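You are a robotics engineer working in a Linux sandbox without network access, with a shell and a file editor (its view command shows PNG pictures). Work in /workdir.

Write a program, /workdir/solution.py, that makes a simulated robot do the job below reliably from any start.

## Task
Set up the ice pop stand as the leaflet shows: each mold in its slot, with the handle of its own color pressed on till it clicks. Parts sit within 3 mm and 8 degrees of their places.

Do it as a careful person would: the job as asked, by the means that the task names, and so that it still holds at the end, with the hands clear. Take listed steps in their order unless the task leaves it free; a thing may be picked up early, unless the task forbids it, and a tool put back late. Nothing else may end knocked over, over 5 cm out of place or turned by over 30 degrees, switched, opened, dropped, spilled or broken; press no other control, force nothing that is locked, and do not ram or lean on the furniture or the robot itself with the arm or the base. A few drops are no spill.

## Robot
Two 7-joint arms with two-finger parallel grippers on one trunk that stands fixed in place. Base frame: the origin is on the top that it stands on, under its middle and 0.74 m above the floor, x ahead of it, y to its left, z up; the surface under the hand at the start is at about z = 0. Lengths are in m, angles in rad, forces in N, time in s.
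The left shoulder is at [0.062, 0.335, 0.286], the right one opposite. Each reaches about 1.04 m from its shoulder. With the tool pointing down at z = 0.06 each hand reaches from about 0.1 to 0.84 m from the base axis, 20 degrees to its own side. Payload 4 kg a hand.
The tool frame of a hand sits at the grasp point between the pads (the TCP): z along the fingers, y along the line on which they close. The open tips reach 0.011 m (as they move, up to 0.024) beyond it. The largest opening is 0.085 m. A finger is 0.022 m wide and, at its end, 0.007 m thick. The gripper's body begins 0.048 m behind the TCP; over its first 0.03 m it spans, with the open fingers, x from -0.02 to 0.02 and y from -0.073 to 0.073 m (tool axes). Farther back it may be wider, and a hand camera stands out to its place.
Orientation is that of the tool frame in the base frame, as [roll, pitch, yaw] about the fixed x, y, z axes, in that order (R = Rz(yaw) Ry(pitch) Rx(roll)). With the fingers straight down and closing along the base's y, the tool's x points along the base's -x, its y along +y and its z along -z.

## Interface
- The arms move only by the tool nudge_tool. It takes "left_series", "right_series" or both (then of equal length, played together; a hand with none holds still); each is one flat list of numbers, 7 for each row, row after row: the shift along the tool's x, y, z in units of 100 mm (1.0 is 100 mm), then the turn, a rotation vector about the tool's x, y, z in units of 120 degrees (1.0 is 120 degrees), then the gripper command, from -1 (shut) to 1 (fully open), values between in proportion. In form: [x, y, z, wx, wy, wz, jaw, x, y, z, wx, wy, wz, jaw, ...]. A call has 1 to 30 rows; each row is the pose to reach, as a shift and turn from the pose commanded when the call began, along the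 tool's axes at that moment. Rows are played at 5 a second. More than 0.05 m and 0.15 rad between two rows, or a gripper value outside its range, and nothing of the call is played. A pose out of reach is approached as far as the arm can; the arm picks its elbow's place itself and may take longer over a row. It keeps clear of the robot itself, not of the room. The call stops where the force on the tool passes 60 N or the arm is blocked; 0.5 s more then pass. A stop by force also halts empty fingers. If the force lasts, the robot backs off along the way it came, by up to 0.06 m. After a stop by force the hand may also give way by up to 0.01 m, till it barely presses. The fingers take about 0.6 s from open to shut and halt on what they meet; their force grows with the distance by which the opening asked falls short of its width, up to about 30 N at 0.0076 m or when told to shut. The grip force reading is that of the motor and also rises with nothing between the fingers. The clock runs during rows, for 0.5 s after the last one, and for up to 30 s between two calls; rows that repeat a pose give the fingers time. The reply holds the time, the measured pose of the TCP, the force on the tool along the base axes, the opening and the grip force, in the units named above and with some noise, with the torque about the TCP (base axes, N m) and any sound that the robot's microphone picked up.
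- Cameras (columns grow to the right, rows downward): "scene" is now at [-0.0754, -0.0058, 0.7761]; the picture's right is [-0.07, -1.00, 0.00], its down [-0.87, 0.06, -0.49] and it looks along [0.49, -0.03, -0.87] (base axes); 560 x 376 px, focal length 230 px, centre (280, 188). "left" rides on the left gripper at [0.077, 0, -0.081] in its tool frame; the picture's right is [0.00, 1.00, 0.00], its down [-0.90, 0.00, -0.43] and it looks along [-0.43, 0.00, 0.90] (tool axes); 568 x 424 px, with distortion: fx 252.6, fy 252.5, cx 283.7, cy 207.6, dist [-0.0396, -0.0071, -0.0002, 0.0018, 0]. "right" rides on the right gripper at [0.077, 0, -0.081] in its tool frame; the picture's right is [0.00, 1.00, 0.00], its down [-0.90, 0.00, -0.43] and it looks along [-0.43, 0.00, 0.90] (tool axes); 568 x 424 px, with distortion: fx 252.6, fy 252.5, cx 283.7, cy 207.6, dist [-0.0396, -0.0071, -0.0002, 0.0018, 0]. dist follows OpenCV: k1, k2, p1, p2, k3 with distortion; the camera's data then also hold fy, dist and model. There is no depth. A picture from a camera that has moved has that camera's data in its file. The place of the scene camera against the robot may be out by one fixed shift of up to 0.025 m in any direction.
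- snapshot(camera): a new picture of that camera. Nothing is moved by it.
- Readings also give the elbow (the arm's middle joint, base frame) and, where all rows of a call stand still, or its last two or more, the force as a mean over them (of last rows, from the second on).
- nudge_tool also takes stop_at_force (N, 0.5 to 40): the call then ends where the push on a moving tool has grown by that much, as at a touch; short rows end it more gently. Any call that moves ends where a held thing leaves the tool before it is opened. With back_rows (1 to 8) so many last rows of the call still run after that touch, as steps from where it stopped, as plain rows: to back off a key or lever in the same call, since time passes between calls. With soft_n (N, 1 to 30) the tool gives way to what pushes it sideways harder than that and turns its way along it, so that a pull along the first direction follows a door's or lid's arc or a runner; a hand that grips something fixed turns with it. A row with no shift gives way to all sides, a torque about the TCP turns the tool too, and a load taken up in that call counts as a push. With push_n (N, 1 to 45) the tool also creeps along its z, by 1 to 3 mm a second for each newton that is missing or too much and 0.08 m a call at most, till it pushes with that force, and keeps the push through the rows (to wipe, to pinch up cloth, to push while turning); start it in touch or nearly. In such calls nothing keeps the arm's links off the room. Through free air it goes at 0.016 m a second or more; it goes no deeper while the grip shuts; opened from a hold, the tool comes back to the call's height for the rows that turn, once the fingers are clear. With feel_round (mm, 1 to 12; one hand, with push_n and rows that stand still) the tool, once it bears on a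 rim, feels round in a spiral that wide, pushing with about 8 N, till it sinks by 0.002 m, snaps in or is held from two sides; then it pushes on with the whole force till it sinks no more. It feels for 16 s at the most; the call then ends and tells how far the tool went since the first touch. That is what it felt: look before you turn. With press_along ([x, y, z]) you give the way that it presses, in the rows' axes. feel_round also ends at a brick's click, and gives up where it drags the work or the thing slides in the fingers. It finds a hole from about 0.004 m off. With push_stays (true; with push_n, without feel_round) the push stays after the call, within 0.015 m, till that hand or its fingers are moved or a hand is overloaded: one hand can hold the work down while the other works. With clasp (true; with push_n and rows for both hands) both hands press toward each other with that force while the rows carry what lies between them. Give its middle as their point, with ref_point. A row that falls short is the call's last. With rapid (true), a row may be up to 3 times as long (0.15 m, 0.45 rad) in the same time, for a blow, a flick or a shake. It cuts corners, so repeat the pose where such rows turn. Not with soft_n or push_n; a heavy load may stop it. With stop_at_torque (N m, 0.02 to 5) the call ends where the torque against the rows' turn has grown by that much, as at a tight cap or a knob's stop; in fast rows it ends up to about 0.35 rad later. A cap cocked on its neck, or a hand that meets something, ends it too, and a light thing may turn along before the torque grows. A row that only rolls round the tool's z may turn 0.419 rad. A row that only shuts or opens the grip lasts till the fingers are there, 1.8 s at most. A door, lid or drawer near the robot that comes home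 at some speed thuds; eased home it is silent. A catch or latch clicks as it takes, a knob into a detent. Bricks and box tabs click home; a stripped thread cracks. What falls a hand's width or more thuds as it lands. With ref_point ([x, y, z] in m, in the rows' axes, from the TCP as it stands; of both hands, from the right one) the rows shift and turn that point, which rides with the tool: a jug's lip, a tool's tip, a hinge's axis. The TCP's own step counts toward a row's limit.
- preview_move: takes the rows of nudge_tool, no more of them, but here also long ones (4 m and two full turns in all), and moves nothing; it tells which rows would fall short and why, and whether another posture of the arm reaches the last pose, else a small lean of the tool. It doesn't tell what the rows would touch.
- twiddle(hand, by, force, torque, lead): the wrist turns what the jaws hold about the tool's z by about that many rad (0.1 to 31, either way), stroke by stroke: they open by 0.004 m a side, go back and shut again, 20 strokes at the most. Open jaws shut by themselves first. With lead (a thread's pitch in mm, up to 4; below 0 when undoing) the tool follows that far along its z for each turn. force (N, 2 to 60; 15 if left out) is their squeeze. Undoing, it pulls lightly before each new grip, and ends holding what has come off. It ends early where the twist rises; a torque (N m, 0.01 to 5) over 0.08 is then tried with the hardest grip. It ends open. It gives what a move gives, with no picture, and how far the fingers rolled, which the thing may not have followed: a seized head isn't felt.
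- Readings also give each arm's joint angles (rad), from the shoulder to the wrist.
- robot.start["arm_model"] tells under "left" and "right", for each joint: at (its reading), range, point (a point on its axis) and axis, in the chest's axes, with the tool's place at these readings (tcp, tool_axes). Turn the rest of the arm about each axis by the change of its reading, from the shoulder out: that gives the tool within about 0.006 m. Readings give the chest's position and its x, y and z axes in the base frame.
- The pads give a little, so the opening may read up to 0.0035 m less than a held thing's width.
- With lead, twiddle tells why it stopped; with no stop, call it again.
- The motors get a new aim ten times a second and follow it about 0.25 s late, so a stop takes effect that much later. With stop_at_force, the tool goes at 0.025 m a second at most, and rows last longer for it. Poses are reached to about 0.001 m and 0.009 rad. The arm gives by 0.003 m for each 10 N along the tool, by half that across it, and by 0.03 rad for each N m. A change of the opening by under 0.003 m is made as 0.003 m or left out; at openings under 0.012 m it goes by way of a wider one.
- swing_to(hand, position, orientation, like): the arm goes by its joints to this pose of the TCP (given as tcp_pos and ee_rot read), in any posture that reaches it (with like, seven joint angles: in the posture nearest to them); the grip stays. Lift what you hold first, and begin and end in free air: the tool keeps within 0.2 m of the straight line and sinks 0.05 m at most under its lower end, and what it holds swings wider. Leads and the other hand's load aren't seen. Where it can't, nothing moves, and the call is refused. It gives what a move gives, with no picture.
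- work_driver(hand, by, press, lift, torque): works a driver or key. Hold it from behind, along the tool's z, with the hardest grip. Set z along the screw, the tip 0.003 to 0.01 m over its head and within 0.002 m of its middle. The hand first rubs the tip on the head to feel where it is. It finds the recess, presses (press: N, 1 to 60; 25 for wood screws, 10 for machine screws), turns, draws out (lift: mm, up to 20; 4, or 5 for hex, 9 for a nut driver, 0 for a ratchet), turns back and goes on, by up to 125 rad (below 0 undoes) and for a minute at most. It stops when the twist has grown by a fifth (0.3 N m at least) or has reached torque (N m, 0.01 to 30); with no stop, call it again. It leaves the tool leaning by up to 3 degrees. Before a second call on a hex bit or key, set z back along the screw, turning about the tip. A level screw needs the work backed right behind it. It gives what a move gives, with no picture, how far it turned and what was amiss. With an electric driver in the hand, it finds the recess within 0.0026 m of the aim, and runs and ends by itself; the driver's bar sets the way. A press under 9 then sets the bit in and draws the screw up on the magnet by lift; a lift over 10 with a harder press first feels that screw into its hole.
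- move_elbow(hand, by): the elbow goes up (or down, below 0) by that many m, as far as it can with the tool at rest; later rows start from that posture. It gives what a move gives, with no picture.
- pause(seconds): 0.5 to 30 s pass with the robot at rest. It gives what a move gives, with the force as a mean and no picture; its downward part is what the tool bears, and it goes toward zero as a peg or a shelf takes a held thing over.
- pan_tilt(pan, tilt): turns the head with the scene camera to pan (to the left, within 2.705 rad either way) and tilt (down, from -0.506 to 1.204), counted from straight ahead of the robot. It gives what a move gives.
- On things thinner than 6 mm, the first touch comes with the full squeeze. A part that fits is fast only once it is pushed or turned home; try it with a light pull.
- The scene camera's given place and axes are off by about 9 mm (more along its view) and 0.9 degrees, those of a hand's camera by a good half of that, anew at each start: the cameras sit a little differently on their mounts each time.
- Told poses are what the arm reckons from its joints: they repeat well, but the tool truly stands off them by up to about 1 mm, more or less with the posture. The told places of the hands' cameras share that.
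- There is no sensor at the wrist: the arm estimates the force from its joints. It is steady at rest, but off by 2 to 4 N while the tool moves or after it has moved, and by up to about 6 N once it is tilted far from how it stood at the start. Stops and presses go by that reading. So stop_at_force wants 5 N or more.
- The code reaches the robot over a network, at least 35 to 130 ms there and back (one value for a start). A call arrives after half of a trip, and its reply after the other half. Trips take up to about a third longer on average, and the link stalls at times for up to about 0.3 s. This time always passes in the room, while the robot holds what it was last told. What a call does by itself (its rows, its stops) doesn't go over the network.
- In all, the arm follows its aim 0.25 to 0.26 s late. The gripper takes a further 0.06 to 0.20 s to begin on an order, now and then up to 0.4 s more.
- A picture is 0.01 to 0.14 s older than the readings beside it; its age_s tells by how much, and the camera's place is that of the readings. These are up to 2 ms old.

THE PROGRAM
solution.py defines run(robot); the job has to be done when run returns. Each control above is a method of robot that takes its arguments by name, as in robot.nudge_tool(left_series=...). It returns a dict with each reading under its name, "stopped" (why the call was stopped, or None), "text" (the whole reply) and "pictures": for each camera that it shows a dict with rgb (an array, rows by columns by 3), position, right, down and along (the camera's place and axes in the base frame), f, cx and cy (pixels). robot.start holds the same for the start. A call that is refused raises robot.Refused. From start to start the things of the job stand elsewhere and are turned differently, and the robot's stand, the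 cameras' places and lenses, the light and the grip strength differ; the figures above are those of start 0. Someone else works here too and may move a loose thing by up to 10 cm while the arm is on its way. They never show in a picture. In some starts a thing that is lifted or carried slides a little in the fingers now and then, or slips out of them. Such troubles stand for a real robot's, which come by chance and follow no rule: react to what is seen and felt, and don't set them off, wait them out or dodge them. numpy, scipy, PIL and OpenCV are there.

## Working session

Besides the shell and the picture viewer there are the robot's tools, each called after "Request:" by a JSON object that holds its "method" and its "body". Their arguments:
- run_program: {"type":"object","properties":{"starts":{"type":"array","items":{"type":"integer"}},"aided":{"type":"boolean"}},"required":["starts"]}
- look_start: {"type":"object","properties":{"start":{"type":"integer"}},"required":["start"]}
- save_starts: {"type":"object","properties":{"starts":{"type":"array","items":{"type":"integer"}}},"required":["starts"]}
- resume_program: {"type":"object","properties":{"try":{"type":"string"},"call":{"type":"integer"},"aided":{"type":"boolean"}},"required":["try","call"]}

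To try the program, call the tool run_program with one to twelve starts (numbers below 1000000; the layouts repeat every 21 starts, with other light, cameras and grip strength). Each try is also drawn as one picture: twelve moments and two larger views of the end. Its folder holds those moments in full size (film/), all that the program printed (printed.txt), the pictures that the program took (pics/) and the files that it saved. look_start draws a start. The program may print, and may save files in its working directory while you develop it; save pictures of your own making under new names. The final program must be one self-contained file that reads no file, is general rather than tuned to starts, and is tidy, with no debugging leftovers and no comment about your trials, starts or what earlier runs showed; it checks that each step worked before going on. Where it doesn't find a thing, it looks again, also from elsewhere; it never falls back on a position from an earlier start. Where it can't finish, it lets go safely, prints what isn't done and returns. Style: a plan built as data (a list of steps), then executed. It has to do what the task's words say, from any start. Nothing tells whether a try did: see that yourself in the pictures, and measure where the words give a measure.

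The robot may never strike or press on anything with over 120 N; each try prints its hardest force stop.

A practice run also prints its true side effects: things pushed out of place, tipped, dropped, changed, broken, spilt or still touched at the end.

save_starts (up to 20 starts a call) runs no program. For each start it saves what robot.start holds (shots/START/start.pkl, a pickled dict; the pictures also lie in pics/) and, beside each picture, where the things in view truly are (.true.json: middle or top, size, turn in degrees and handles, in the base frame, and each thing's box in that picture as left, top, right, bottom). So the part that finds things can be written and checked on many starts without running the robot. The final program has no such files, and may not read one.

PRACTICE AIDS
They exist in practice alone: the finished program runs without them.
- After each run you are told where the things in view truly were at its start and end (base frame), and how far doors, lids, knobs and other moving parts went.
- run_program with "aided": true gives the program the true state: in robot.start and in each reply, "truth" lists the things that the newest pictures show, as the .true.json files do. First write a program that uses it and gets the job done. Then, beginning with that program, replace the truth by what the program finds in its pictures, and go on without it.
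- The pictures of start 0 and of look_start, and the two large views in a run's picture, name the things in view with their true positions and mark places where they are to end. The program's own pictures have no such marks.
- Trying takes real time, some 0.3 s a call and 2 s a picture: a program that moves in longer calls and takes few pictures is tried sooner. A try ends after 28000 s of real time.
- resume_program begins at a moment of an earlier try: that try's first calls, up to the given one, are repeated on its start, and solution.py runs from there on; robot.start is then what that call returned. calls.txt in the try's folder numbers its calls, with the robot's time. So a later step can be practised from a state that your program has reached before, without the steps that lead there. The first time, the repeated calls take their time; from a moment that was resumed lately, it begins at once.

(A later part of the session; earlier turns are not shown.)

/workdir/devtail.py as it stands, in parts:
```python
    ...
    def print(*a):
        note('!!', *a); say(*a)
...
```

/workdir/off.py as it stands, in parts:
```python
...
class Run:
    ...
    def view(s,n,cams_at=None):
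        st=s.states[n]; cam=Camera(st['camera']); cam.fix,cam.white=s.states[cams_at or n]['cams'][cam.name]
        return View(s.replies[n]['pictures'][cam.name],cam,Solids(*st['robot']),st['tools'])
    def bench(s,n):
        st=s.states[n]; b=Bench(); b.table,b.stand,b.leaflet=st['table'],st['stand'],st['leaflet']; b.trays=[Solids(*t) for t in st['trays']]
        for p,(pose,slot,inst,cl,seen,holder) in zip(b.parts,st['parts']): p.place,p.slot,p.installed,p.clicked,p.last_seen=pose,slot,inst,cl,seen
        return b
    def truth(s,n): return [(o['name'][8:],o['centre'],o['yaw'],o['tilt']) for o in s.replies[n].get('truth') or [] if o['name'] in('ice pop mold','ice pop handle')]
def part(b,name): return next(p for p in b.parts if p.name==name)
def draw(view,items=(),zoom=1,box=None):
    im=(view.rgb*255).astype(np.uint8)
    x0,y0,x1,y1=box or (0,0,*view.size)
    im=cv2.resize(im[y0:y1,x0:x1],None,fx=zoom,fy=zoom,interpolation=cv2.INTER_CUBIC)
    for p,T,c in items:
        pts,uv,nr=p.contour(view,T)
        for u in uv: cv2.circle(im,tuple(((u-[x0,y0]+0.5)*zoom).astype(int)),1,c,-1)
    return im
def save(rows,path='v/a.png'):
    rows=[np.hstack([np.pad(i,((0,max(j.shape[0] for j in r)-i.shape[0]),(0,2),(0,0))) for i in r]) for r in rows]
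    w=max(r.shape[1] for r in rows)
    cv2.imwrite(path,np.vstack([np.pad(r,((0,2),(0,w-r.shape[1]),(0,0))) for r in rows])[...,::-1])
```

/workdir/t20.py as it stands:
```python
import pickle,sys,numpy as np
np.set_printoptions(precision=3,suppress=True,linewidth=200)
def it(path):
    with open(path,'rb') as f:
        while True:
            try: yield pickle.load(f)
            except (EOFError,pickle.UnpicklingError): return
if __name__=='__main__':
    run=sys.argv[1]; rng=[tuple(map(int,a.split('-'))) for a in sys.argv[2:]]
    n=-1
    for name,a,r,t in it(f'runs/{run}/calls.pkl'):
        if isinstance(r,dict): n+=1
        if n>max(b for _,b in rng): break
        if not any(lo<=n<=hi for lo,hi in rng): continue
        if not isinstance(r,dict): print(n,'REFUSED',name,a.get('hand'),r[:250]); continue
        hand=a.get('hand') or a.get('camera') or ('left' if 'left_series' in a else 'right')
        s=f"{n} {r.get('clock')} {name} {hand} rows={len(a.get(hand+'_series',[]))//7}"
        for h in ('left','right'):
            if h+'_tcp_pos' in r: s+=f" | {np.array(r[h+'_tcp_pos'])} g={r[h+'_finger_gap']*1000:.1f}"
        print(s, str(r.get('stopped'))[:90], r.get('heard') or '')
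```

```bash
cd /workdir && cat devtail.py && python t20.py 017_start30 0-2000 | grep -v "None $" | grep -v "snapshot" | cut -c1-260 | head -70; grep -n "slid\|get hold" runs/017_start30/notes.txt | head
```

```text
import sys, time, traceback, pickle; sys.path.insert(0, '/workdir')
import dev
np.set_printoptions(precision=1, suppress=True, linewidth=200)
_run = run
U = np.array([1e3, 1e3, 1e3, 57.3, 57.3, 57.3])
def run(robot):
    global note, print
    robot = dev.Logged(robot); log = open('notes.txt', 'w'); say = __builtins__['print'] if isinstance(__builtins__, dict) else __builtins__.print
    states = open('states.pkl', 'wb'); snap = Crew.snapshot
    def snapshot(self, camera):
        view = snap(self, camera); pickle.dump((robot.n, dev.state(self, view)), states); states.flush(); return view
    Crew.snapshot = snapshot
    def note(*a):
        say(f'[{robot.n} {time.process_time():.0f}]', *a, file=log, flush=True)
    def print(*a):
        note('!!', *a); say(*a)
    try: _run(robot)
    except dev.CutOff: print('CUT OFF')
    except Exception: note(traceback.format_exc()); raise
61 125.6 nudge_tool left rows=11 | [ 0.347 -0.185  0.092] g=25.5 | [ 0.41  -0.405  0.215] g=85.1 stopped in row 11 (left hand): the force on the tool changed by as much as was asked; the  
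86 165.2 nudge_tool right rows=11 | [0.34  0.419 0.4  ] g=37.2 | [ 0.344 -0.115  0.091] g=25.5 stopped in row 11 (right hand): the force on the tool changed by as much as was asked; the 
108 198.9 nudge_tool left rows=11 | [ 0.346 -0.04   0.092] g=25.5 | [ 0.34 -0.42  0.3 ] g=37.2 stopped in row 11 (left hand): the force on the tool changed by as much as was asked; the  
143 258.5 nudge_tool left rows=11 | [ 0.285 -0.183  0.085] g=25.2 | [ 0.34 -0.42  0.3 ] g=37.2 stopped in row 11 (left hand): the force on the tool changed by as much as was asked; the  
167 297.6 nudge_tool right rows=11 | [0.34  0.419 0.4  ] g=37.2 | [ 0.282 -0.115  0.092] g=25.5 stopped in row 11 (right hand): the force on the tool changed by as much as was asked; the 
198 359.6 nudge_tool right rows=11 | [0.34 0.42 0.3 ] g=37.2 | [ 0.282 -0.042  0.093] g=25.5 stopped in row 11 (right hand): the force on the tool changed by as much as was asked; the 
249 459.3 nudge_tool left rows=5 | [ 0.347 -0.113  0.129] g=10.1 | [ 0.34 -0.42  0.3 ] g=24.1 stopped in row 5 (left hand): the force on the tool changed by as much as was asked; the c 
250 461.8 nudge_tool left rows=16 | [ 0.348 -0.111  0.127] g=10.1 | [ 0.34 -0.42  0.3 ] g=24.1 stopped in row 9 (left hand): the force on the tool changed by as much as was asked; the c snap
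308 553.3 nudge_tool left rows=5 | [ 0.348 -0.04   0.128] g=10.1 | [ 0.22  -0.42   0.299] g=65.5 stopped in row 5 (left hand): the force on the tool changed by as much as was asked; the c 
309 555.7 nudge_tool left rows=16 | [ 0.348 -0.039  0.127] g=10.1 | [ 0.22  -0.42   0.299] g=65.5 stopped in row 9 (left hand): the force on the tool changed by as much as was asked; the c snap
321 578.7 nudge_tool left rows=3 | [ 0.202 -0.363  0.034] g=0.0 | [ 0.22 -0.42  0.4 ] g=65.5 stopped in row 2 (left hand): the force on the tool passed its limit at 60 N (the readings 
347 REFUSED swing_to left it found no way there; nothing moved
378 689.8 nudge_tool right rows=5 | [0.34 0.42 0.4 ] g=24.1 | [ 0.345 -0.184  0.128] g=10.1 stopped in row 5 (right hand): the force on the tool changed by as much as was asked; the  
379 691.9 nudge_tool right rows=16 | [0.34 0.42 0.4 ] g=24.1 | [ 0.345 -0.183  0.127] g=10.1 stopped in row 7 (right hand): the force on the tool changed by as much as was asked; the  snap
403 720.5 nudge_tool right rows=5 | [0.34 0.42 0.4 ] g=24.1 | [ 0.282 -0.186  0.127] g=10.1 stopped in row 5 (right hand): the force on the tool changed by as much as was asked; the  
404 722.4 nudge_tool right rows=16 | [0.34 0.42 0.4 ] g=24.1 | [ 0.282 -0.185  0.126] g=10.1 stopped in row 6 (right hand): the force on the tool changed by as much as was asked; the  snap
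473 862.3 nudge_tool left rows=4 | [ 0.284 -0.112  0.127] g=10.1 | [ 0.331 -0.371  0.226] g=23.5 stopped in row 4 (left hand): the force on the tool changed by as much as was asked; the c 
474 864.7 nudge_tool left rows=16 | [ 0.285 -0.112  0.126] g=10.1 | [ 0.331 -0.371  0.226] g=23.5 stopped in row 9 (left hand): the force on the tool changed by as much as was asked; the c snap
517 937.6 nudge_tool left rows=5 | [ 0.283 -0.043  0.129] g=10.1 | [ 0.349 -0.341  0.246] g=23.5 stopped in row 5 (left hand): the force on the tool changed by as much as was asked; the c 
518 939.9 nudge_tool left rows=16 | [ 0.283 -0.042  0.128] g=10.1 | [ 0.349 -0.341  0.246] g=23.5 stopped in row 8 (left hand): the force on the tool changed by as much as was asked; the c snap
90:[127 19] !! put the front row's molds in: the purple mold may have slid in the fingers
119:[184 24] !! put the front row's molds in: the green mold may have slid in the fingers
178:[270 45] !! press the back row's handles on: the red handle has slid in the fingers
206:[322 53] !! press the back row's handles on: the fingers did not get hold of the yellow handle
261:[425 64] !! press the front row's handles on: the blue handle has slid in the fingers
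266:[439 67] !! press the front row's handles on: the blue handle has slid in the fingers
```

```bash
cd /workdir && python t20.py 017_start30 310-335 | cut -c1-300; sed -n 195,225p runs/017_start30/notes.txt | cut -c1-220; python - <<'E'
import t20
n=-1
for name,a,r,t in t20.it('runs/017_start30/calls.pkl'):
    if isinstance(r,dict): n+=1
    if n in (319,320,321,322) and isinstance(r,dict):
        print(n,name,r['text'][:900]); print()
    if n>322: break
E
```

```text
310 557.3 nudge_tool left rows=3 | [ 0.347 -0.039  0.127] g=21.6 | [ 0.22  -0.42   0.299] g=65.5 None 
311 558.9 nudge_tool left rows=5 | [ 0.347 -0.039  0.221] g=21.6 | [ 0.22  -0.42   0.299] g=65.5 None 
312 None snapshot left rows=0 None 
313 564.0 nudge_tool left rows=3 | [ 0.347 -0.039  0.221] g=21.6 | [ 0.22  -0.42   0.299] g=65.5 None 
314 565.8 swing_to right rows=0 | [ 0.347 -0.039  0.221] g=21.6 | [ 0.219 -0.42   0.4  ] g=65.5 None 
315 572.1 swing_to left rows=0 | [ 0.205 -0.324  0.159] g=21.6 | [ 0.22 -0.42  0.4 ] g=65.5 None 
316 None snapshot left rows=0 None 
317 574.0 nudge_tool left rows=5 | [ 0.203 -0.352  0.069] g=21.6 | [ 0.22 -0.42  0.4 ] g=65.5 None 
318 None snapshot left rows=0 None 
319 575.3 nudge_tool left rows=1 | [ 0.202 -0.35   0.069] g=21.6 | [ 0.22 -0.42  0.4 ] g=65.5 None 
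320 577.5 nudge_tool left rows=8 | [ 0.202 -0.363  0.031] g=21.6 | [ 0.22 -0.42  0.4 ] g=65.5 None 
321 578.7 nudge_tool left rows=3 | [ 0.202 -0.363  0.034] g=0.0 | [ 0.22 -0.42  0.4 ] g=65.5 stopped in row 2 (left hand): the force on the tool passed its limit at 60 N (the readings 
322 580.3 nudge_tool left rows=3 | [ 0.202 -0.363  0.033] g=22.1 | [ 0.22 -0.42  0.4 ] g=65.5 None 
323 581.3 nudge_tool left rows=2 | [ 0.202 -0.349  0.069] g=22.1 | [ 0.22 -0.42  0.4 ] g=65.5 None 
324 582.9 nudge_tool left rows=5 | [ 0.205 -0.325  0.158] g=22.1 | [ 0.22 -0.42  0.4 ] g=65.5 None 
325 None snapshot scene rows=0 None 
326 586.4 swing_to left rows=0 | [0.484 0.061 0.313] g=22.1 | [ 0.22 -0.42  0.4 ] g=65.5 None 
327 589.4 swing_to left rows=0 | [0.341 0.42  0.4  ] g=22.1 | [ 0.22 -0.42  0.4 ] g=65.5 None 
328 594.8 swing_to right rows=0 | [0.341 0.42  0.4  ] g=22.1 | [ 0.268 -0.355  0.179] g=65.5 None 
329 None snapshot right rows=0 None 
330 601.9 swing_to right rows=0 | [0.341 0.42  0.4  ] g=22.1 | [ 0.285 -0.347  0.172] g=65.5 None 
331 None snapshot right rows=0 None 
332 608.0 swing_to right rows=0 | [0.341 0.42  0.4  ] g=22.1 | [ 0.275 -0.328  0.172] g=65.5 None 
333 None snapshot right rows=0 None 
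334 613.1 nudge_tool left rows=3 | [0.341 0.42  0.4  ] g=22.1 | [ 0.274 -0.328  0.172] g=65.5 None 
335 615.6 swing_to right rows=0 | [0.341 0.42  0.4  ] g=22.1 | [ 0.219 -0.52   0.3  ] g=65.5 None 
[309 49]   press 22 stopped in row 9 ( [ 1.4  0.6  1.2  0.5 -0.2  0.3] [-0.9  1.1  1.6] 1
[312 49]   seated red handle [-0.2 -0.4  0.6  0.9 -0.4 -0.5] 0.85 [65]
[312 52] pick yellow handle left 12.0 width 12 22 at [  5.4  20.2 -17.8] tool z [-0.  -0.3 -1. ] [ 213.6 -380.8   15.8]
[316 53]   target yellow handle [ 2.3  0.1 -0.8 -0.5 -0.7  0.6] 0.89 [128]
[316 53]   around blue handle [ 3.1 -0.3  0.7 -0.2  0.3 -0.3] 0.88 [164]
[316 53]   around purple handle [ 3.6 -0.1  0.1  0.  -0.   0.1] 0.87 [112]
[318 53]   target yellow handle [ 0.1  0.3  0.  -0.9  0.1 -0.2] 0.88 [128 186]
[318 53]   around blue handle [ 0.   0.1 -0.1 -0.   0.4 -0.1] 0.93 [147  22]
[318 53]   around purple handle [-0.2 -0.1 -0.   0.  -0.  -0.1] 0.86 [112  61]
[320 53]   down None [ 0.5 -0.1 -0.1 -0.2 -0.3  0.1]
[321 53]   shut 0.0 12.0 34.1 [ 1.9  0.5 -0.6]
[322 53] !! press the back row's handles on: the fingers did not get hold of the yellow handle
[325 53] looking at [ 216.  -380.4    0. ] right 0.2 ['yellow handle']
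[333 54] search yellow handle [ 211.9 -391.1   15.7] [ 0.8 -0.5  0.3] 0.91 [110  83 107]
[333 58] pick yellow handle left 14.1 width 12 22 at [  5.2  19.3 -13.5] tool z [-0.2 -0.2 -1. ] [ 211.9 -391.1   15.7]
[338 58]   target yellow handle [ 2.1 -0.1 -0.2  0.2 -0.7 -0.3] 0.85 [127]
[338 58]   around blue handle [-0.3  0.1  0.1 -0.3 -0.5 -1.1] 0.77 [33]
[338 58]   around purple handle [ 0.6  0.2 -0.  -0.   0.  -0.6] 0.86 [76]
[340 58]   target yellow handle [ 0.1  0.  -0.4  0.3 -0.3  0.1] 0.86 [126 126]
[340 58]   around blue handle [-0.  -0.2 -0.3 -0.2 -1.2 -0.3] 0.85 [30 27]
[340 58]   around purple handle [ 0.1 -0.   0.1  0.  -0.  -0.4] 0.9 [76 23]
[342 58]   down None [ 0.   0.3 -0.3  0.1  0.1 -0.1]
[343 58]   shut 12.3 12.0 41.7 [ 0.9  1.  -1.4]
[346 58]   hold yellow handle [-0.4  0.1 -0.1 -0.  -0.   0.1] [36] [35] [36] 1.5 12.3
[346 59] hand over at [ 272.3 -256.8  179.8] [-0.7 -0.2 -0.7] [-0.1  0.8 -0.6] 0.0
[354 59]   measured yellow handle [-0.2 -0.8  1.7 -8.1  0.5 -1.3] 0.93 [36 88] 12.3
[357 59]   measured yellow handle [-0.1  0.3 -0.1 -0.4  0.3 -0.5] 0.92 [35 98] 12.3
[359 59]   down None [ 0.9  0.2 -0.   0.4 -0.4 -0.2]
[360 59]   shut 10.1 10.6 42.1 [-1.5 -1.7  1. ]
[364 60]   measured yellow handle [-0.2  0.4  0.2  0.2  0.1  0.3] 0.77 [86 62] 10.1
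[370 60]   hold yellow handle [-0.4 -0.8 -0.3 -0.1  0.  -0.1] [48] [48] [49] 0.4 10.1
319 nudge_tool clock: 575.3
left_tcp_pos: [0.202, -0.3496, 0.0686]
left_ee_rot: [2.874, -0.167, -0.659]
left_ft_force: [2.6, 0.2, -0.4]
left_ft_torque: [-0.03, 0.53, -0.08]
left_finger_gap: 0.0216
left_grasp_force: 0.1
left_joint angles: [1.304, 0.942, -0.021, 1.203, -0.145, 0.709, -0.534]
left_elbow: [0.155, 0.0032, 0.5331]
right_tcp_pos: [0.2195, -0.4201, 0.4002]
right_ee_rot: [3.138, -0.002, -1.567]
right_ft_force: [-2.0, -1.6, -0.6]
right_ft_torque: [0.22, -0.19, -0.27]
right_finger_gap: 0.0655
right_grasp_force: 0.1
right_joint angles: [-0.508, -0.312, 0.005, 1.808, 0.005, 1.648, -1.056]
right_elbow: [-0.0559, -0.2722, 0.6859]
left joints allow a turn about the tool's z of: [1.92, -2.967]
chest position: [-0.0001, 0.0001, 0.2858]
chest axes: [[1.0, 0.0, 0.0], [0.0, 1.0, 0.0], [0.0, 0.0, 1.0]]
head pan, tilt: [-0.187, 1.11]

320 nudge_tool clock: 577.5
left_tcp_pos: [0.2017, -0.3626, 0.0308]
left_ee_rot: [2.873, -0.18, -0.66]
left_ft_force: [2.2, -0.1, -1.0]
left_ft_torque: [-0.11, 0.48, -0.04]
left_finger_gap: 0.0216
left_grasp_force: 0.0
left_joint angles: [1.312, 1.018, -0.021, 1.175, -0.145, 0.651, -0.532]
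left_elbow: [0.1569, -0.0151, 0.507]
right_tcp_pos: [0.2195, -0.4201, 0.4002]
right_ee_rot: [3.138, -0.002, -1.567]
right_ft_force: [-1.9, -1.6, -0.7]
right_ft_torque: [0.21, -0.15, -0.27]
right_finger_gap: 0.0655
right_grasp_force: 0.0
right_joint angles: [-0.508, -0.312, 0.005, 1.808, 0.005, 1.648, -1.056]
right_elbow: [-0.0559, -0.2722, 0.6859]
left joints allow a turn about the tool's z of: [1.92, -2.967]
chest position: [-0.0001, 0.0001, 0.2858]
chest axes: [[1.0, 0.0, 0.0], [0.0, 1.0, 0.0], [0.0, 0.0, 1.0]]
head pan, tilt: [-0.187, 1.11]

321 nudge_tool clock: 578.7
left_tcp_pos: [0.2018, -0.3628, 0.0335]
left_ee_rot: [2.871, -0.18, -0.66]
left_ft_force: [1.9, 0.5, -0.6]
left_mean force: [1.91, 1.05, 1.45]
left_ft_torque: [-0.23, 0.45, -0.06]
left_finger_gap: 0.0
left_grasp_force: 34.1
left_joint angles: [1.311, 1.014, -0.021, 1.173, -0.145, 0.654, -0.534]
left_elbow: [0.1571, -0.0139, 0.509]
right_tcp_pos: [0.2195, -0.4201, 0.4002]
right_ee_rot: [3.138, -0.002, -1.567]
right_ft_force: [-1.8, -1.6, -0.8]
right_mean force: [-1.94, -1.64, -0.72]
right_ft_torque: [0.2, -0.15, -0.28]
right_finger_gap: 0.0655
right_grasp_force: 0.0
right_joint angles: [-0.508, -0.312, 0.005, 1.808, 0.005, 1.648, -1.056]
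right_elbow: [-0.0559, -0.2722, 0.6859]
left joints allow a turn about the tool's z of: [1.92, -2.967]
chest position: [-0.0001, 0.0001, 0.2858]
chest axes: [[1.0, 0.0, 0.0], [0.0, 1.0, 0.0], [0.0, 0.0, 1.0]]
head pan, tilt: [-0.187, 1.11]
st

322 nudge_tool clock: 580.3
left_tcp_pos: [0.2019, -0.3628, 0.0334]
left_ee_rot: [2.871, -0.18, -0.66]
left_ft_force: [2.0, -0.1, -0.7]
left_mean force: [2.03, 0.07, -0.66]
left_ft_torque: [-0.18, 0.38, -0.07]
left_finger_gap: 0.0221
left_grasp_force: 0.1
left_joint angles: [1.311, 1.014, -0.021, 1.173, -0.145, 0.654, -0.534]
left_elbow: [0.1572, -0.0141, 0.5081]
right_tcp_pos: [0.2195, -0.4201, 0.4002]
right_ee_rot: [3.138, -0.002, -1.567]
right_ft_force: [-1.9, -1.7, -0.7]
right_mean force: [-1.95, -1.63, -0.73]
right_ft_torque: [0.23, -0.16, -0.26]
right_finger_gap: 0.0655
right_grasp_force: 0.1
right_joint angles: [-0.508, -0.312, 0.005, 1.808, 0.005, 1.648, -1.056]
right_elbow: [-0.0559, -0.2722, 0.6859]
left joints allow a turn about the tool's z of: [1.92, -2.967]
chest position: [-0.0001, 0.0001, 0.2858]
chest axes: [[1.0, 0.0, 0.0], [0.0, 1.0, 0.0], [0.0, 0.0, 1.0]]
head pan, tilt: [-0.187, 1.
```

```bash
cd /workdir && cat src/b_shapes.py src/h_kinds.py src/l_planner.py; cat off.py
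```

```text
# ---------------------------------------------------------------- shapes

class Solids:
    """A set of boxes with rounded edges: poses, half sizes and rounding radii."""

    def __init__(self, T, half, radius):
        self.T, self.half, self.radius = T, half, radius

    @staticmethod
    def boxes(*spans):
        """From spans (x0, x1, y0, y1, z0, z1) in mm."""
        s = np.sort(np.array(spans, float).reshape(-1, 3, 2)) * MM
        return Solids(shift(s.mean(2)), np.diff(s)[..., 0] / 2, np.zeros(len(s)))

    @staticmethod
    def rod(a, b, radius):
        z = unit(b - a + 1e-9 * Z)
        x = unit(np.cross(z, X if abs(z[0]) < 0.7 else Y))
        T = frame(np.c_[x, np.cross(z, x), z], (a + b) / 2)
        return Solids(T[None], Z[None] * np.linalg.norm(b - a) / 2, np.array([radius]))

    @staticmethod
    def join(sets):
        sets = [Solids.boxes(), *sets]
        return Solids(*(np.concatenate([getattr(s, k) for s in sets]) for k in ("T", "half", "radius")))

    def __add__(self, other):
        return Solids.join([self, other])

    def __getitem__(self, keep):
        return Solids(self.T[keep], self.half[keep], self.radius[keep])

    def at(self, T):
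        return Solids(T @ self.T, self.half, self.radius)

    def local(self, P):
        R, p = self.T[:, :3, :3], self.T[:, :3, 3]
        return (P @ R.transpose(1, 2, 0).reshape(3, -1)).reshape(len(P), 3, len(p)) - np.einsum("bi,bij->jb", p, R)

    def gaps(self, P):
        """Signed distance of each point from each box."""
        d = np.abs(self.local(P)) - self.half.T
        return np.sqrt((np.maximum(d, 0) ** 2).sum(1)) + np.minimum(d.max(1), 0) - self.radius

    def distance(self, P, within=0.03):
        """Distance of the points (..., 3) from the nearest box; exact up to `within`."""
        flat = P.reshape(-1, 3)
        result = np.full(len(flat), float(within))
        cells = np.floor(flat / 0.08).astype(int) @ [1, 1000, 1000000] if len(flat) > 3000 else np.zeros(len(flat))
        order = np.argsort(cells, kind="stable")
        for group in np.split(order, np.flatnonzero(np.diff(cells[order])) + 1) if len(flat) else ():
            low, high = flat[group].min(0), flat[group].max(0)
            near = self.gaps((low + high)[None] / 2)[0] < np.linalg.norm(high - low) / 2 + within
            if near.any():
                result[group] = np.minimum(self[near].gaps(flat[group]).min(1), within)
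        return result.reshape(P.shape[:-1])

    def hide(self, eye, P, grow=0.0):
        """Whether each point is hidden from the eye by a box."""
        start, half = self.local(eye[None]), self.half.T + self.radius + grow
        ray = self.local(P) - start + 1e-12
        a, b = (-half - start) / ray, (half - start) / ray
        enter, leave = np.minimum(a, b).max(1), np.maximum(a, b).min(1)
        return ((enter < leave) & (enter < 1) & (enter > 0)).any(1)

    def skin(self, spacing):
        """Points on the faces of the boxes."""
        points = []
        for T, half, step in zip(self.T, self.half, np.broadcast_to(spacing, len(self.T))):
            g = grid(*(np.linspace(-1, 1, int(np.ceil(2 * h / step)) + 1) for h in half))
            points.append(carry(T, g[np.abs(g).max(1) > 0.999] * half))
        return np.vstack(points)


def loft(*sections):
    """Corners of a convex body through rounded rectangles (half x, half y, corner radius, z), in mm."""
    angle = np.radians(np.add.outer([0, 90, 180, 270], [0, 30, 60, 90])).ravel()
    sx, sy = np.repeat([[1, -1, -1, 1], [1, 1, -1, -1]], 4, axis=1)
    return MM * np.vstack([np.c_[sx * (a - r) + r * np.cos(angle), sy * (b - r) + r * np.sin(angle), z + 0 * angle]
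                           for a, b, r, z in sections])


def finger_tip(gap):
    """How far the finger tips reach beyond the TCP at this opening."""
    return np.sqrt(0.057 ** 2 - (gap / 2 - 0.0063) ** 2) - 0.033


def hand_solids(gap):
    """The gripper and its camera in the tool frame; the two pads come first."""
    g, t = gap / 2 / MM, finger_tip(gap) / MM
    finger = [(11, g, g + 7, t - 38, t), (8, g + 7, g + 13, t - 42, t - 6), (19.5, g + 1, g + 31, t - 58, t - 41),
              (19.5, g - 3, max(g + 32, 50), t - 74, t - 58), (19.5, 20, max(g + 32, 64), -92, t - 74)]
    spans = [(-x, x, side * y0, side * y1, z0, z1) for x, y0, y1, z0, z1 in finger for side in (1, -1)]
    return Solids.boxes(*spans, (-20, 20, -42, 42, -100, -48), (-36, 36, -36, 36, -200, -99),
                        (-60, -28, -14, 14, -122, -82), (28, 76, -47, 47, -176, -131), (36, 100, -14, 14, -124, -82))


def hand_points(gap, coarse=False):
    return hand_solids(gap).skin(0.04 if coarse else MM * np.r_[[5.5] * 4, 11, 11, [20] * 9])


FULL_GAP = 0.0852
TRUNK = Solids.rod(0 * Z, 0.85 * Z, 0.052)
# ---------------------------------------------------------------- molds and handles

class Kind:
    """The shape of a part about its middle (z up when installed, x along its width) and the ways to grip it.

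    Sizes are in mm, heights from the part's lower end. A pinch is (closing axis, height, width, depths of
    the finger tips beyond that height, rolls about the part's z that the pads can even out, cost, whether
    the part can be installed with it). `bite` is how far under the part's width the fingers are driven: with
    the full squeeze, a tapered part that slips is shot far away. `pauses` are the heights over its seat at
    which the part is looked at on its way in.
    """

    def __init__(self, name, length, hulls, boxes, pinches, bite, pauses):
        self.name, self.bite, self.pauses = name, bite * MM, np.array(pauses) * MM
        middle = self.middle = Z * length / 2 * MM
        self.hulls = [loft(*sections) - middle for sections in hulls]
        self.solids = Solids.boxes(*boxes).at(shift(-middle))
        self.skin = self.solids.skin(0.012)
        corners = np.vstack([hull[1::4] for hull in self.hulls])
        self.cloud = np.vstack([corners * [0.85, 0.8, 0.98], np.outer(np.linspace(-0.8, 0.8, 9), middle)])
        columns = []
        for axis, height, width, depths, rolls, cost, final in pinches:
            lean, depth, side, roll, play = grid(np.arange(-168, 181, 12), depths, [0, 180], rolls, [10, 5]).T
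            hold = inv(shift(height * MM * Z - middle) @ spin(axis, lean) @ spin(Z, side + 90 * axis[0]) @ DOWN
                       @ shift(np.outer(depth * MM - finger_tip(width * MM), Z)))
            costs = cost + (max(depths) - depth) / 8 + np.abs(roll) / 6 + 0.8 * (10 - play)
            fits = final & (np.abs(lean) < 40)
            columns.append((spin(Z, roll) @ inv(hold), hold, np.full(len(hold), width * MM), (width + play) * MM,
                            costs + np.where(fits, np.abs(lean) / 30, 0), fits))
        self.grasps, self.holds, self.widths, self.openings, self.costs, self.final = map(np.concatenate, zip(*columns))


MOLD = Kind("mold", 82,
            hulls=[[(18.5, 8.5, 3, 0), (23, 13, 5, 82)]],
            boxes=[(-20, 20, -10, 10, 0, 28), (-21.5, 21.5, -11.5, 11.5, 28, 55), (-23, 23, -13, 13, 55, 82)],
            pinches=[(Y, 74, 26, [14], [0], 0, True), (X, 74, 46, [14], [0], 1, True),
                     *((X, z, 38 + z / 9, [2, 5, 8, 12], [0, -12, 12], abs(z - 32) / 30, False) for z in (4, 18, 32, 46, 60, 76)),
                     *((Y, z, 18 + z / 9, [2, 8, 14], [0], abs(z - 32) / 30, False) for z in (4, 18, 32, 46, 60, 76))],
            bite=4, pauses=[49])
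HANDLE = Kind("handle", 102,
              hulls=[[(4, 1.5, 1, 0), (6, 2, 1.5, 4), (6, 2, 1.5, 50)],
                     [(17.5, 8, 3, 49), (19.5, 9.5, 3, 51), (19.5, 9.5, 3, 56)],
                     [(25, 15, 3, 55), (27, 17, 3, 61)],
                     [(8, 4.75, 4, 60), (11.5, 5.3, 4, 90), (10.5, 5.3, 4, 97.5), (6, 4, 2, 102)]],
              boxes=[(-6, 6, -2, 2, 0, 49), (-19.5, 19.5, -9.5, 9.5, 49, 55), (-27, 27, -17, 17, 55, 61),
                     (-9.5, 9.5, -5, 5, 61, 78), (-11.5, 11.5, -5.3, 5.3, 78, 102)],
              pinches=[(Y, 86, 10.6, [16, 19], [0], 0, True), (X, 86, 23, [16, 19], [0], 2.5, True),
                       (X, 57, 54, [2, 7, 12], [0], 0, False), (Y, 57, 34, [2, 7, 12], [0], 0, False),
                       *((X, z, 12, [3, 5, 7, 10], [0, -15, 15], (40 - z) / 25, False) for z in (4, 12, 22, 31)),
                       *((Y, z, 4, [3, 5, 7, 10], [0], (40 - z) / 25, False) for z in (4, 12, 22, 31)),
                       *((X, z, 23, [0, 3, 6], [0], 1, False) for z in (78, 94)),
                       *((Y, z, 10.6, [0, 5, 10], [0], 1, False) for z in (78, 94))],
              bite=85, pauses=[65, 16])
# ---------------------------------------------------------------- choosing grasps

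def hand_room(poses, widths, openings, obstacles, backs=(0.012, 0.026, 0.04)):
    """How far the opened hand stays from the obstacles as it comes along its z to each pose and shuts there."""
    room = np.zeros(len(poses))
    for width, opening in np.unique(np.c_[widths, openings], axis=0):
        steps = np.r_[finger_tip(width) - finger_tip(opening), -np.array(backs)]
        points = (hand_points(opening) + np.outer(steps, Z)[:, None]).reshape(-1, 3)
        alike = (widths == width) & (openings == opening)
        room[alike] = obstacles.distance(carry(poses[alike], points[points[:, 2] > -0.13]), 0.008).min(1)
    return room


def squeeze_cost(room):
    """A cost that rises as the free room shrinks."""
    return np.interp(room, [-0.002, 0, 0.002, 0.005], [20, 10, 2.5, 0], left=np.inf)


NEAR = shift(-0.04 * Z)
Pick = namedtuple("Pick", "cost arm grasp hover lifts postures")


class Planner:
    """Chooses how to pick a part up, pass it to the other hand, bring it to its seat or lay it aside."""

    LEANS, AROUND = np.r_[[[0, 0]], grid([20, 40], np.arange(0, 360, 45))].T
    UPS = (spin(Z, AROUND) @ spin(Y, LEANS))[:, :3, 2]
    PASSING, LAYING_ASIDE = 4, 14

    def __init__(self, crew):
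        self.crew, self.bench = crew, crew.bench
        self.handovers = {}

    def world(self, arm):
        return self.bench.walls() + arm.other.stump

    def rise(self, points):
        """How far the points must go up to be above everything on the table."""
        return np.maximum(self.bench.OVERHEAD + 0.02 - points[..., 2].min(-1), 0.03)

    def crowding(self, part, keep, things):
        """What the lack of room costs for the part's grasps `keep`; infinite where the hand does not fit."""
        kind = part.kind
        grasps = part.pose @ kind.grasps[keep], kind.widths[keep], kind.openings[keep]
        free = hand_room(*grasps, self.bench.ground(), ()) > 1.8 * MM
        free[free] = hand_room(*(a[free] for a in grasps), part.solids(), (0.02,)) > 1.2 * MM
        costs = np.full(len(keep), np.inf)
        costs[free] = squeeze_cost(hand_room(*(a[free] for a in grasps), things))
        return costs

    def lift(self, part, tool, things):
        """The shift that takes the part out from among its neighbours, and its cost."""
        if abs(part.pose[2, 2]) > 0.95:
            return 0.045 * Z, 0
        points = np.vstack([carry(part.pose, part.kind.skin), carry(tool, hand_solids(0.02)[:4].skin(0.01))])
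        at_rest = np.minimum(things.distance(points, 0.005), 0.003)
        swept = points + (self.UPS[:, None] * np.arange(0.006, 0.07, 0.006)[:, None])[:, :, None]
        costs = self.LEANS / 20 + np.maximum(at_rest - things.distance(swept, 0.005), 0).max((1, 2)) / MM
        return 0.045 * self.UPS[costs.argmin()], costs.min()

    def climb(self, arm, q, tool, points, things, ups):
        """A straight way up from among the things for these tool-frame points: its shift and its postures."""
        points = carry(tool, points)
        for up in ups:
            step = up / up[2] * self.rise(points)
            room = things.distance(points + np.linspace(0, 1, 12)[:, None, None] * step, 0.005)
            if room.min() > room[0].min() - 0.002:
                path = arm.trace(q, shift(step) @ tool, self.world(arm))
                if path is not None:
                    return step, path
        return None, None

    def fits_in(self, part, poses, width):
        """Whether the hand has room in these poses at the stand, also for letting go."""
        others = Solids.join([Stand.BODY.at(self.bench.stand)] + [p.solids() for p in self.bench.parts if p is not part])
        widths = np.full(len(poses), width)
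        return (poses[:, 2, 2] < -0.68) & (hand_room(poses, widths, widths + 0.012, others) > MM)

    def way_in(self, arm, part, hold, width):
        """Postures from above the stand down to the part's seat, for the part held so; None if there are none."""
        seat = self.bench.seat(part)
        poses = np.array([seat, seat @ FLIP]) @ inv(hold)
        poses = poses[self.fits_in(part, poses, width)]
        rise = np.tile(self.rise(carry(seat, part.kind.skin)) * Z, (2, 1))
        return next((path for _, path in arm.ways(poses, np.zeros(2), rise, self.world(arm))), None)

    def takeovers(self, part, hold, width):
        """The grasps fit for installing that the other hand has room for while the part is held so, and their costs."""
        kind = part.kind
        keep = np.flatnonzero(kind.final & (kind.openings - kind.widths > 0.008))
        rival = hand_solids(width + 0.012) + hand_solids(width)
        room = hand_room(hold @ kind.grasps[keep], kind.widths[keep], kind.openings[keep] + 0.005, rival)
        costs = 2 * kind.costs[keep] + squeeze_cost(room - 0.004)
        keep, costs = keep[costs < 10], costs[costs < 10]
        return keep[np.argsort(costs + part.doubts[keep])], costs.min(initial=np.inf)

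    def onward(self, arm, part, grasp):
        """What it costs to get from this grasp to the part's seat."""
        kind = part.kind
        if kind.final[grasp]:
            return self.LAYING_ASIDE * (self.way_in(arm, part, kind.holds[grasp], kind.widths[grasp]) is None)
        key = kind.holds[grasp].tobytes()
        if key not in self.handovers:
            self.handovers[key] = self.takeovers(part, kind.holds[grasp], kind.widths[grasp])[1]
        return min(self.PASSING + self.handovers[key], self.LAYING_ASIDE)

    def way_to(self, arm, q, part, grasp, things, lift):
        """The ways down to a grasp and up again: the shift to hover at, the shift after the lift, the postures."""
        kind, tool = part.kind, part.pose @ part.kind.grasps[grasp]
        near, out = (arm.trace(q, T, self.world(arm), 0.005) for T in (tool @ NEAR, shift(lift) @ tool))
        if near is None or out is None:
            return None
        hand = hand_points(kind.openings[grasp])
        hover, down = self.climb(arm, near[-1], tool @ NEAR, hand, things + part.solids(), [-tool[:3, 2], *self.UPS])
        if hover is None:
            return None
        laden = np.vstack([hand_points(kind.widths[grasp]), carry(kind.holds[grasp], kind.skin)])
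        away, up = self.climb(arm, out[-1], shift(lift) @ tool, laden, things, self.UPS)
        return None if away is None else (hover, [lift, lift + away], np.vstack([down[::-1], near[::-1], q, out, up]))

    def pick(self, part, *without):
        """The cheapest way to pick the part up, were the parts `without` gone; None if there is none."""
        kind, things = part.kind, self.bench.things(part, *without)
        poses = part.pose @ kind.grasps
        floors = kind.costs + part.doubts + 4 * (1 + poses[:, 2, 2]) + self.PASSING * ~kind.final
        order = np.argsort(np.where(poses[:, 2, 2] < -0.64, floors, np.inf))[:(poses[:, 2, 2] < -0.64).sum()]
        best = Pick(40, *[None] * 5)
        lifts = cache(lambda grasp: self.lift(part, poses[grasp], things))
        onward = cache(lambda arm, grasp: self.onward(arm, part, grasp) - self.PASSING * (not kind.final[grasp]))
        for keep in np.array_split(order, len(order) // 150 + 1):
            if not len(keep) or floors[keep[0]] + 1.5 > best.cost:
                break
            costs = floors[keep] + self.crowding(part, keep, things)
            keep, costs = keep[costs < best.cost], costs[costs < best.cost]
            for arm in self.crew.arms:
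                failures = Counter()
                across = max(-np.sign(arm.chain.shoulder[1]) * part.pose[1, 3] - 0.2, 0)
                handicap = 15 * across + min(1.5 * (part.picks[arm] - min(part.picks[a] for a in self.crew.arms)), 15)
                for k, q in arm.choices(poses[keep], costs, self.world(arm), 0.008):
                    grasp, cost = keep[k], costs[k] + handicap + arm.strain(q) + 0.5 * arm.travel(q)
                    if cost + 0.2 > best.cost or len(failures) > 25:
                        break
                    if failures[grasp] > 2 or cost + lifts(grasp)[1] > best.cost:
                        continue
                    cost += lifts(grasp)[1] + onward(arm, grasp)
                    if cost < best.cost:
                        way = self.way_to(arm, q, part, grasp, things, lifts(grasp)[0])
                        if way is None:
                            failures[grasp] += 1
                        else:
                            best = Pick(cost, arm, grasp, *way)
        return None if best.arm is None else best

    def meeting(self, giver):
        """Where the other hand takes the giver's part: its grasp, the giver's posture and the taker's way in.

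        That is low, beside the stand and far from the table's edges if it can be, and a mold is held upright.
        """
        part, taker = giver.load, giver.other
        kind, world = part.kind, self.bench.airspace()
        usable = (k for k in self.takeovers(part, giver.hold, giver.gap)[0]
                  if self.way_in(taker, part, kind.holds[k], kind.widths[k]) is not None)
        for grasp in islice(usable, 8):
            places = RANDOM.uniform([0.2, -0.38, 0.17], [0.44, 0.38, 0.32], (6000, 3))
            gives = frame(Rotation.random(6000, random_state=RANDOM).as_matrix(), places) @ inv(giver.hold)
            takes = gives @ giver.hold @ kind.grasps[grasp]
            inward = np.sign(giver.chain.shoulder[1]) * (takes[:, 1, 2] - gives[:, 1, 2])
            fair = (gives[:, 2, 2] < 0.1) & (takes[:, 2, 2] < 0.1) & (inward > 0.5)
            gives, takes, places = gives[fair], takes[fair], places[fair]
            index, postures = taker.chain.postures(takes)
            costs = np.full(len(takes), np.inf)
            np.minimum.at(costs, index, taker.strain(postures) + 0.5 * taker.travel(postures))
            costs += 14 * places[:, 2] + 6 * np.abs(places[:, 0] - 0.27) + 8 * np.abs(np.abs(places[:, 1] - self.bench.table[1, 3]) - 0.18)
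            costs += 4 * (kind is MOLD) * (1 - (gives @ giver.hold)[:, 2, 2])
            for n, goal in islice(giver.choices(gives, costs, world + taker.stump), 30):
                out = giver.trace(goal, gives[n] @ shift(-0.07 * Z), world + taker.stump, cargo=hand_points(giver.gap, coarse=True))
                if out is not None:
                    body = giver.body(goal)[10:] + giver.body(out[-1])[10:]
                    body.radius = 1.2 * body.radius
                    for _, path in taker.ways(takes[[n]], np.zeros(1), -0.07 * takes[[n], :3, 2], world + body, 0.004):
                        return grasp, goal, path
        return None

    def resting_place(self, arm):
        """Postures that bring the held part down onto a free piece of the table, as low-lying as may be."""
        bench, part = self.bench, arm.load
        tilt, around = grid(np.arange(0, 61, 6), np.arange(0, 360, 15)).T
        tools = spin(Z, around) @ spin(Y, tilt) @ spin(Z, -around) @ DOWN
        tools = np.concatenate([tools, frame(arm.hold[:3, :3].T)[None]])
        lows = [carry(tools, points)[..., 2].min(1) for points in (carry(arm.hold, np.vstack(part.kind.hulls)), hand_points(arm.gap))]
        tools = shift(np.outer(-np.minimum(lows[0], lows[1] - 0.002), Z)) @ tools
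        costs = 100 * (tools @ arm.hold)[:, 2, 3] + 2 * (1 + tools[:, 2, 2])
        costs[-1] *= (part.kind is not MOLD) + (tools[-1, 2, 2] > -0.6)
        spots = carry(bench.table, grid(np.arange(-0.44, 0.45, 0.02), np.arange(-0.2, 0.22, 0.02), [0.02]))
        taken = Solids.join([bench.things(part), bench.walls(), *(a.column for a in self.crew.arms), *bench.trays])
        free = taken.distance(spots, 0.1)
        remote = 30 * (0.1 - free) + 4 * np.abs(spots[:, 1] - bench.stand[1, 3]) + RANDOM.random(len(spots))
        n, k, yaw = grid(np.argsort(remote)[:12], np.argsort(costs)[:3], np.arange(0, 360, 45)).T
        poses = shift(spots[n] * [1, 1, 0]) @ spin(Z, yaw) @ tools[k]
        clear = taken.distance(carry(poses, arm.cargo())).min(1) > 0.02
        rise = np.tile((bench.OVERHEAD + 0.02) * Z, (clear.sum(), 1))
        return next((path for _, path in arm.ways(poses[clear], (remote[n] + costs[k])[clear], rise, self.world(arm))), None)
"""Rebuilds views and the bench of a logged run, with the current core."""
import dev, numpy as np, cv2
from core import *
import core
core.U=U=np.array([1e3,1e3,1e3,57.3,57.3,57.3])
np.set_printoptions(precision=1,suppress=True,linewidth=200)
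class Run:
    def __init__(s,name,upto=1600):
        s.states=dict(dev.it(f'runs/{name}/states.pkl')); s.replies=[]
        for c in dev.it(f'runs/{name}/calls.pkl'):
            if isinstance(c[2],dict): s.replies.append(c[2])
            if len(s.replies)>upto: break
    def shots(s,lo,hi): return [n for n in s.states if lo<=n<=hi]
    def view(s,n,cams_at=None):
        st=s.states[n]; cam=Camera(st['camera']); cam.fix,cam.white=s.states[cams_at or n]['cams'][cam.name]
        return View(s.replies[n]['pictures'][cam.name],cam,Solids(*st['robot']),st['tools'])
    def bench(s,n):
        st=s.states[n]; b=Bench(); b.table,b.stand,b.leaflet=st['table'],st['stand'],st['leaflet']; b.trays=[Solids(*t) for t in st['trays']]
        for p,(pose,slot,inst,cl,seen,holder) in zip(b.parts,st['parts']): p.place,p.slot,p.installed,p.clicked,p.last_seen=pose,slot,inst,cl,seen
        return b
    def truth(s,n): return [(o['name'][8:],o['centre'],o['yaw'],o['tilt']) for o in s.replies[n].get('truth') or [] if o['name'] in('ice pop mold','ice pop handle')]
def part(b,name): return next(p for p in b.parts if p.name==name)
def draw(view,items=(),zoom=1,box=None):
    im=(view.rgb*255).astype(np.uint8)
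    x0,y0,x1,y1=box or (0,0,*view.size)
    im=cv2.resize(im[y0:y1,x0:x1],None,fx=zoom,fy=zoom,interpolation=cv2.INTER_CUBIC)
    for p,T,c in items:
        pts,uv,nr=p.contour(view,T)
        for u in uv: cv2.circle(im,tuple(((u-[x0,y0]+0.5)*zoom).astype(int)),1,c,-1)
    return im
def save(rows,path='v/a.png'):
    rows=[np.hstack([np.pad(i,((0,max(j.shape[0] for j in r)-i.shape[0]),(0,2),(0,0))) for i in r]) for r in rows]
    w=max(r.shape[1] for r in rows)
    cv2.imwrite(path,np.vstack([np.pad(r,((0,2),(0,w-r.shape[1]),(0,0))) for r in rows])[...,::-1])
```

```bash
cd /workdir && cat > t60.py <<'E'
from off import *
import t20
r=Run('017_start30',345)
print(r.replies[321]['text'][900:]); print(r.replies[321]['stopped'])
for n in (316,318,329):
    print(n,[t for t in r.truth(n)])
b=r.bench(318); p=part(b,'yellow handle')
rows=[[draw(r.view(316),[(p,p.pose,(255,0,0))],1),draw(r.view(318),[(p,p.pose,(255,0,0))],1)],[draw(r.view(329),[],1),draw(r.view(331),[],1)]]
save(rows)
print(p.pose)
print(b.trays[0].T[:,:3,3]*1000, b.trays[0].half*1000)
E
python t60.py
```

```text
ops so far: 1, the hardest at 60 N
stopped in row 2 (left hand): the force on the tool passed its limit at 60 N (the readings are from after the stop); the commanded pose is now the measured one
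stopped in row 2 (left hand): the force on the tool passed its limit at 60 N (the readings are from after the stop); the commanded pose is now the measured one
316 [('mold', [0.345, -0.041, 0.049], -90.0, 0), ('mold', [0.345, -0.113, 0.049], 90.0, 0), ('mold', [0.345, -0.185, 0.049], -90.0, 0), ('mold', [0.283, -0.041, 0.049], -89.0, 0), ('mold', [0.283, -0.114, 0.049], -90.0, 0), ('mold', [0.284, -0.185, 0.049], -90.0, 0), ('handle', [0.345, -0.041, 0.086], 90.0, 0), ('handle', [0.345, -0.113, 0.086], 90.0, 0), ('handle', [0.215, -0.381, 0.014], 53.0, 75), ('handle', [0.386, -0.553, 0.014], -174.0, 75), ('handle', [0.342, -0.315, 0.023], -151.0, 108), ('handle', [0.288, -0.31, 0.055], -90.0, 0)]
318 [('mold', [0.345, -0.041, 0.049], -90.0, 0), ('mold', [0.345, -0.113, 0.049], 90.0, 0), ('mold', [0.345, -0.185, 0.049], -90.0, 0), ('mold', [0.283, -0.041, 0.049], -89.0, 0), ('mold', [0.283, -0.114, 0.049], -90.0, 0), ('mold', [0.284, -0.185, 0.049], -90.0, 0), ('handle', [0.345, -0.041, 0.086], 90.0, 0), ('handle', [0.345, -0.113, 0.086], 90.0, 0), ('handle', [0.215, -0.381, 0.014], 53.0, 75), ('handle', [0.386, -0.553, 0.014], -174.0, 75), ('handle', [0.342, -0.315, 0.023], -151.0, 108), ('handle', [0.288, -0.31, 0.055], -90.0, 0)]
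329 [('mold', [0.345, -0.041, 0.049], -90.0, 0), ('mold', [0.345, -0.113, 0.049], 90.0, 0), ('mold', [0.345, -0.185, 0.049], -90.0, 0), ('mold', [0.283, -0.041, 0.049], -89.0, 0), ('mold', [0.283, -0.114, 0.049], -90.0, 0), ('mold', [0.284, -0.185, 0.049], -90.0, 0), ('handle', [0.345, -0.041, 0.086], 90.0, 0), ('handle', [0.345, -0.113, 0.086], 90.0, 0), ('handle', [0.213, -0.391, 0.014], 59.0, 75), ('handle', [0.386, -0.553, 0.014], -174.0, 75), ('handle', [0.342, -0.315, 0.023], -151.0, 108), ('handle', [0.288, -0.31, 0.055], -90.0, 0)]
[[ 0.592 -0.213  0.777  0.216]
 [ 0.806  0.155 -0.571 -0.381]
 [ 0.001  0.965  0.264  0.015]
 [ 0.     0.     0.     1.   ]]
[[ 329.259 -398.463    2.   ]
 [ 328.743 -265.464    7.   ]
 [ 329.775 -531.462    7.   ]
 [ 246.26  -398.785    7.   ]
 [ 412.258 -398.141    7.   ]
 [ 286.918 -310.626   18.   ]
 [ 370.917 -310.301   18.   ]
 [ 287.259 -398.626   18.   ]
 [ 371.259 -398.3     18.   ]
 [ 287.601 -486.625   18.   ]
 [ 371.6   -486.299   18.   ]] [[135.   85.    2. ]
 [  2.   85.    7. ]
 [  2.   85.    7. ]
 [135.    2.    7. ]
 [135.    2.    7. ]
 [  9.5   5.5  18. ]
 [  9.5   5.5  18. ]
 [  9.5   5.5  18. ]
 [  9.5   5.5  18. ]
 [  9.5   5.5  18. ]
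 [  9.5   5.5  18. ]]
```

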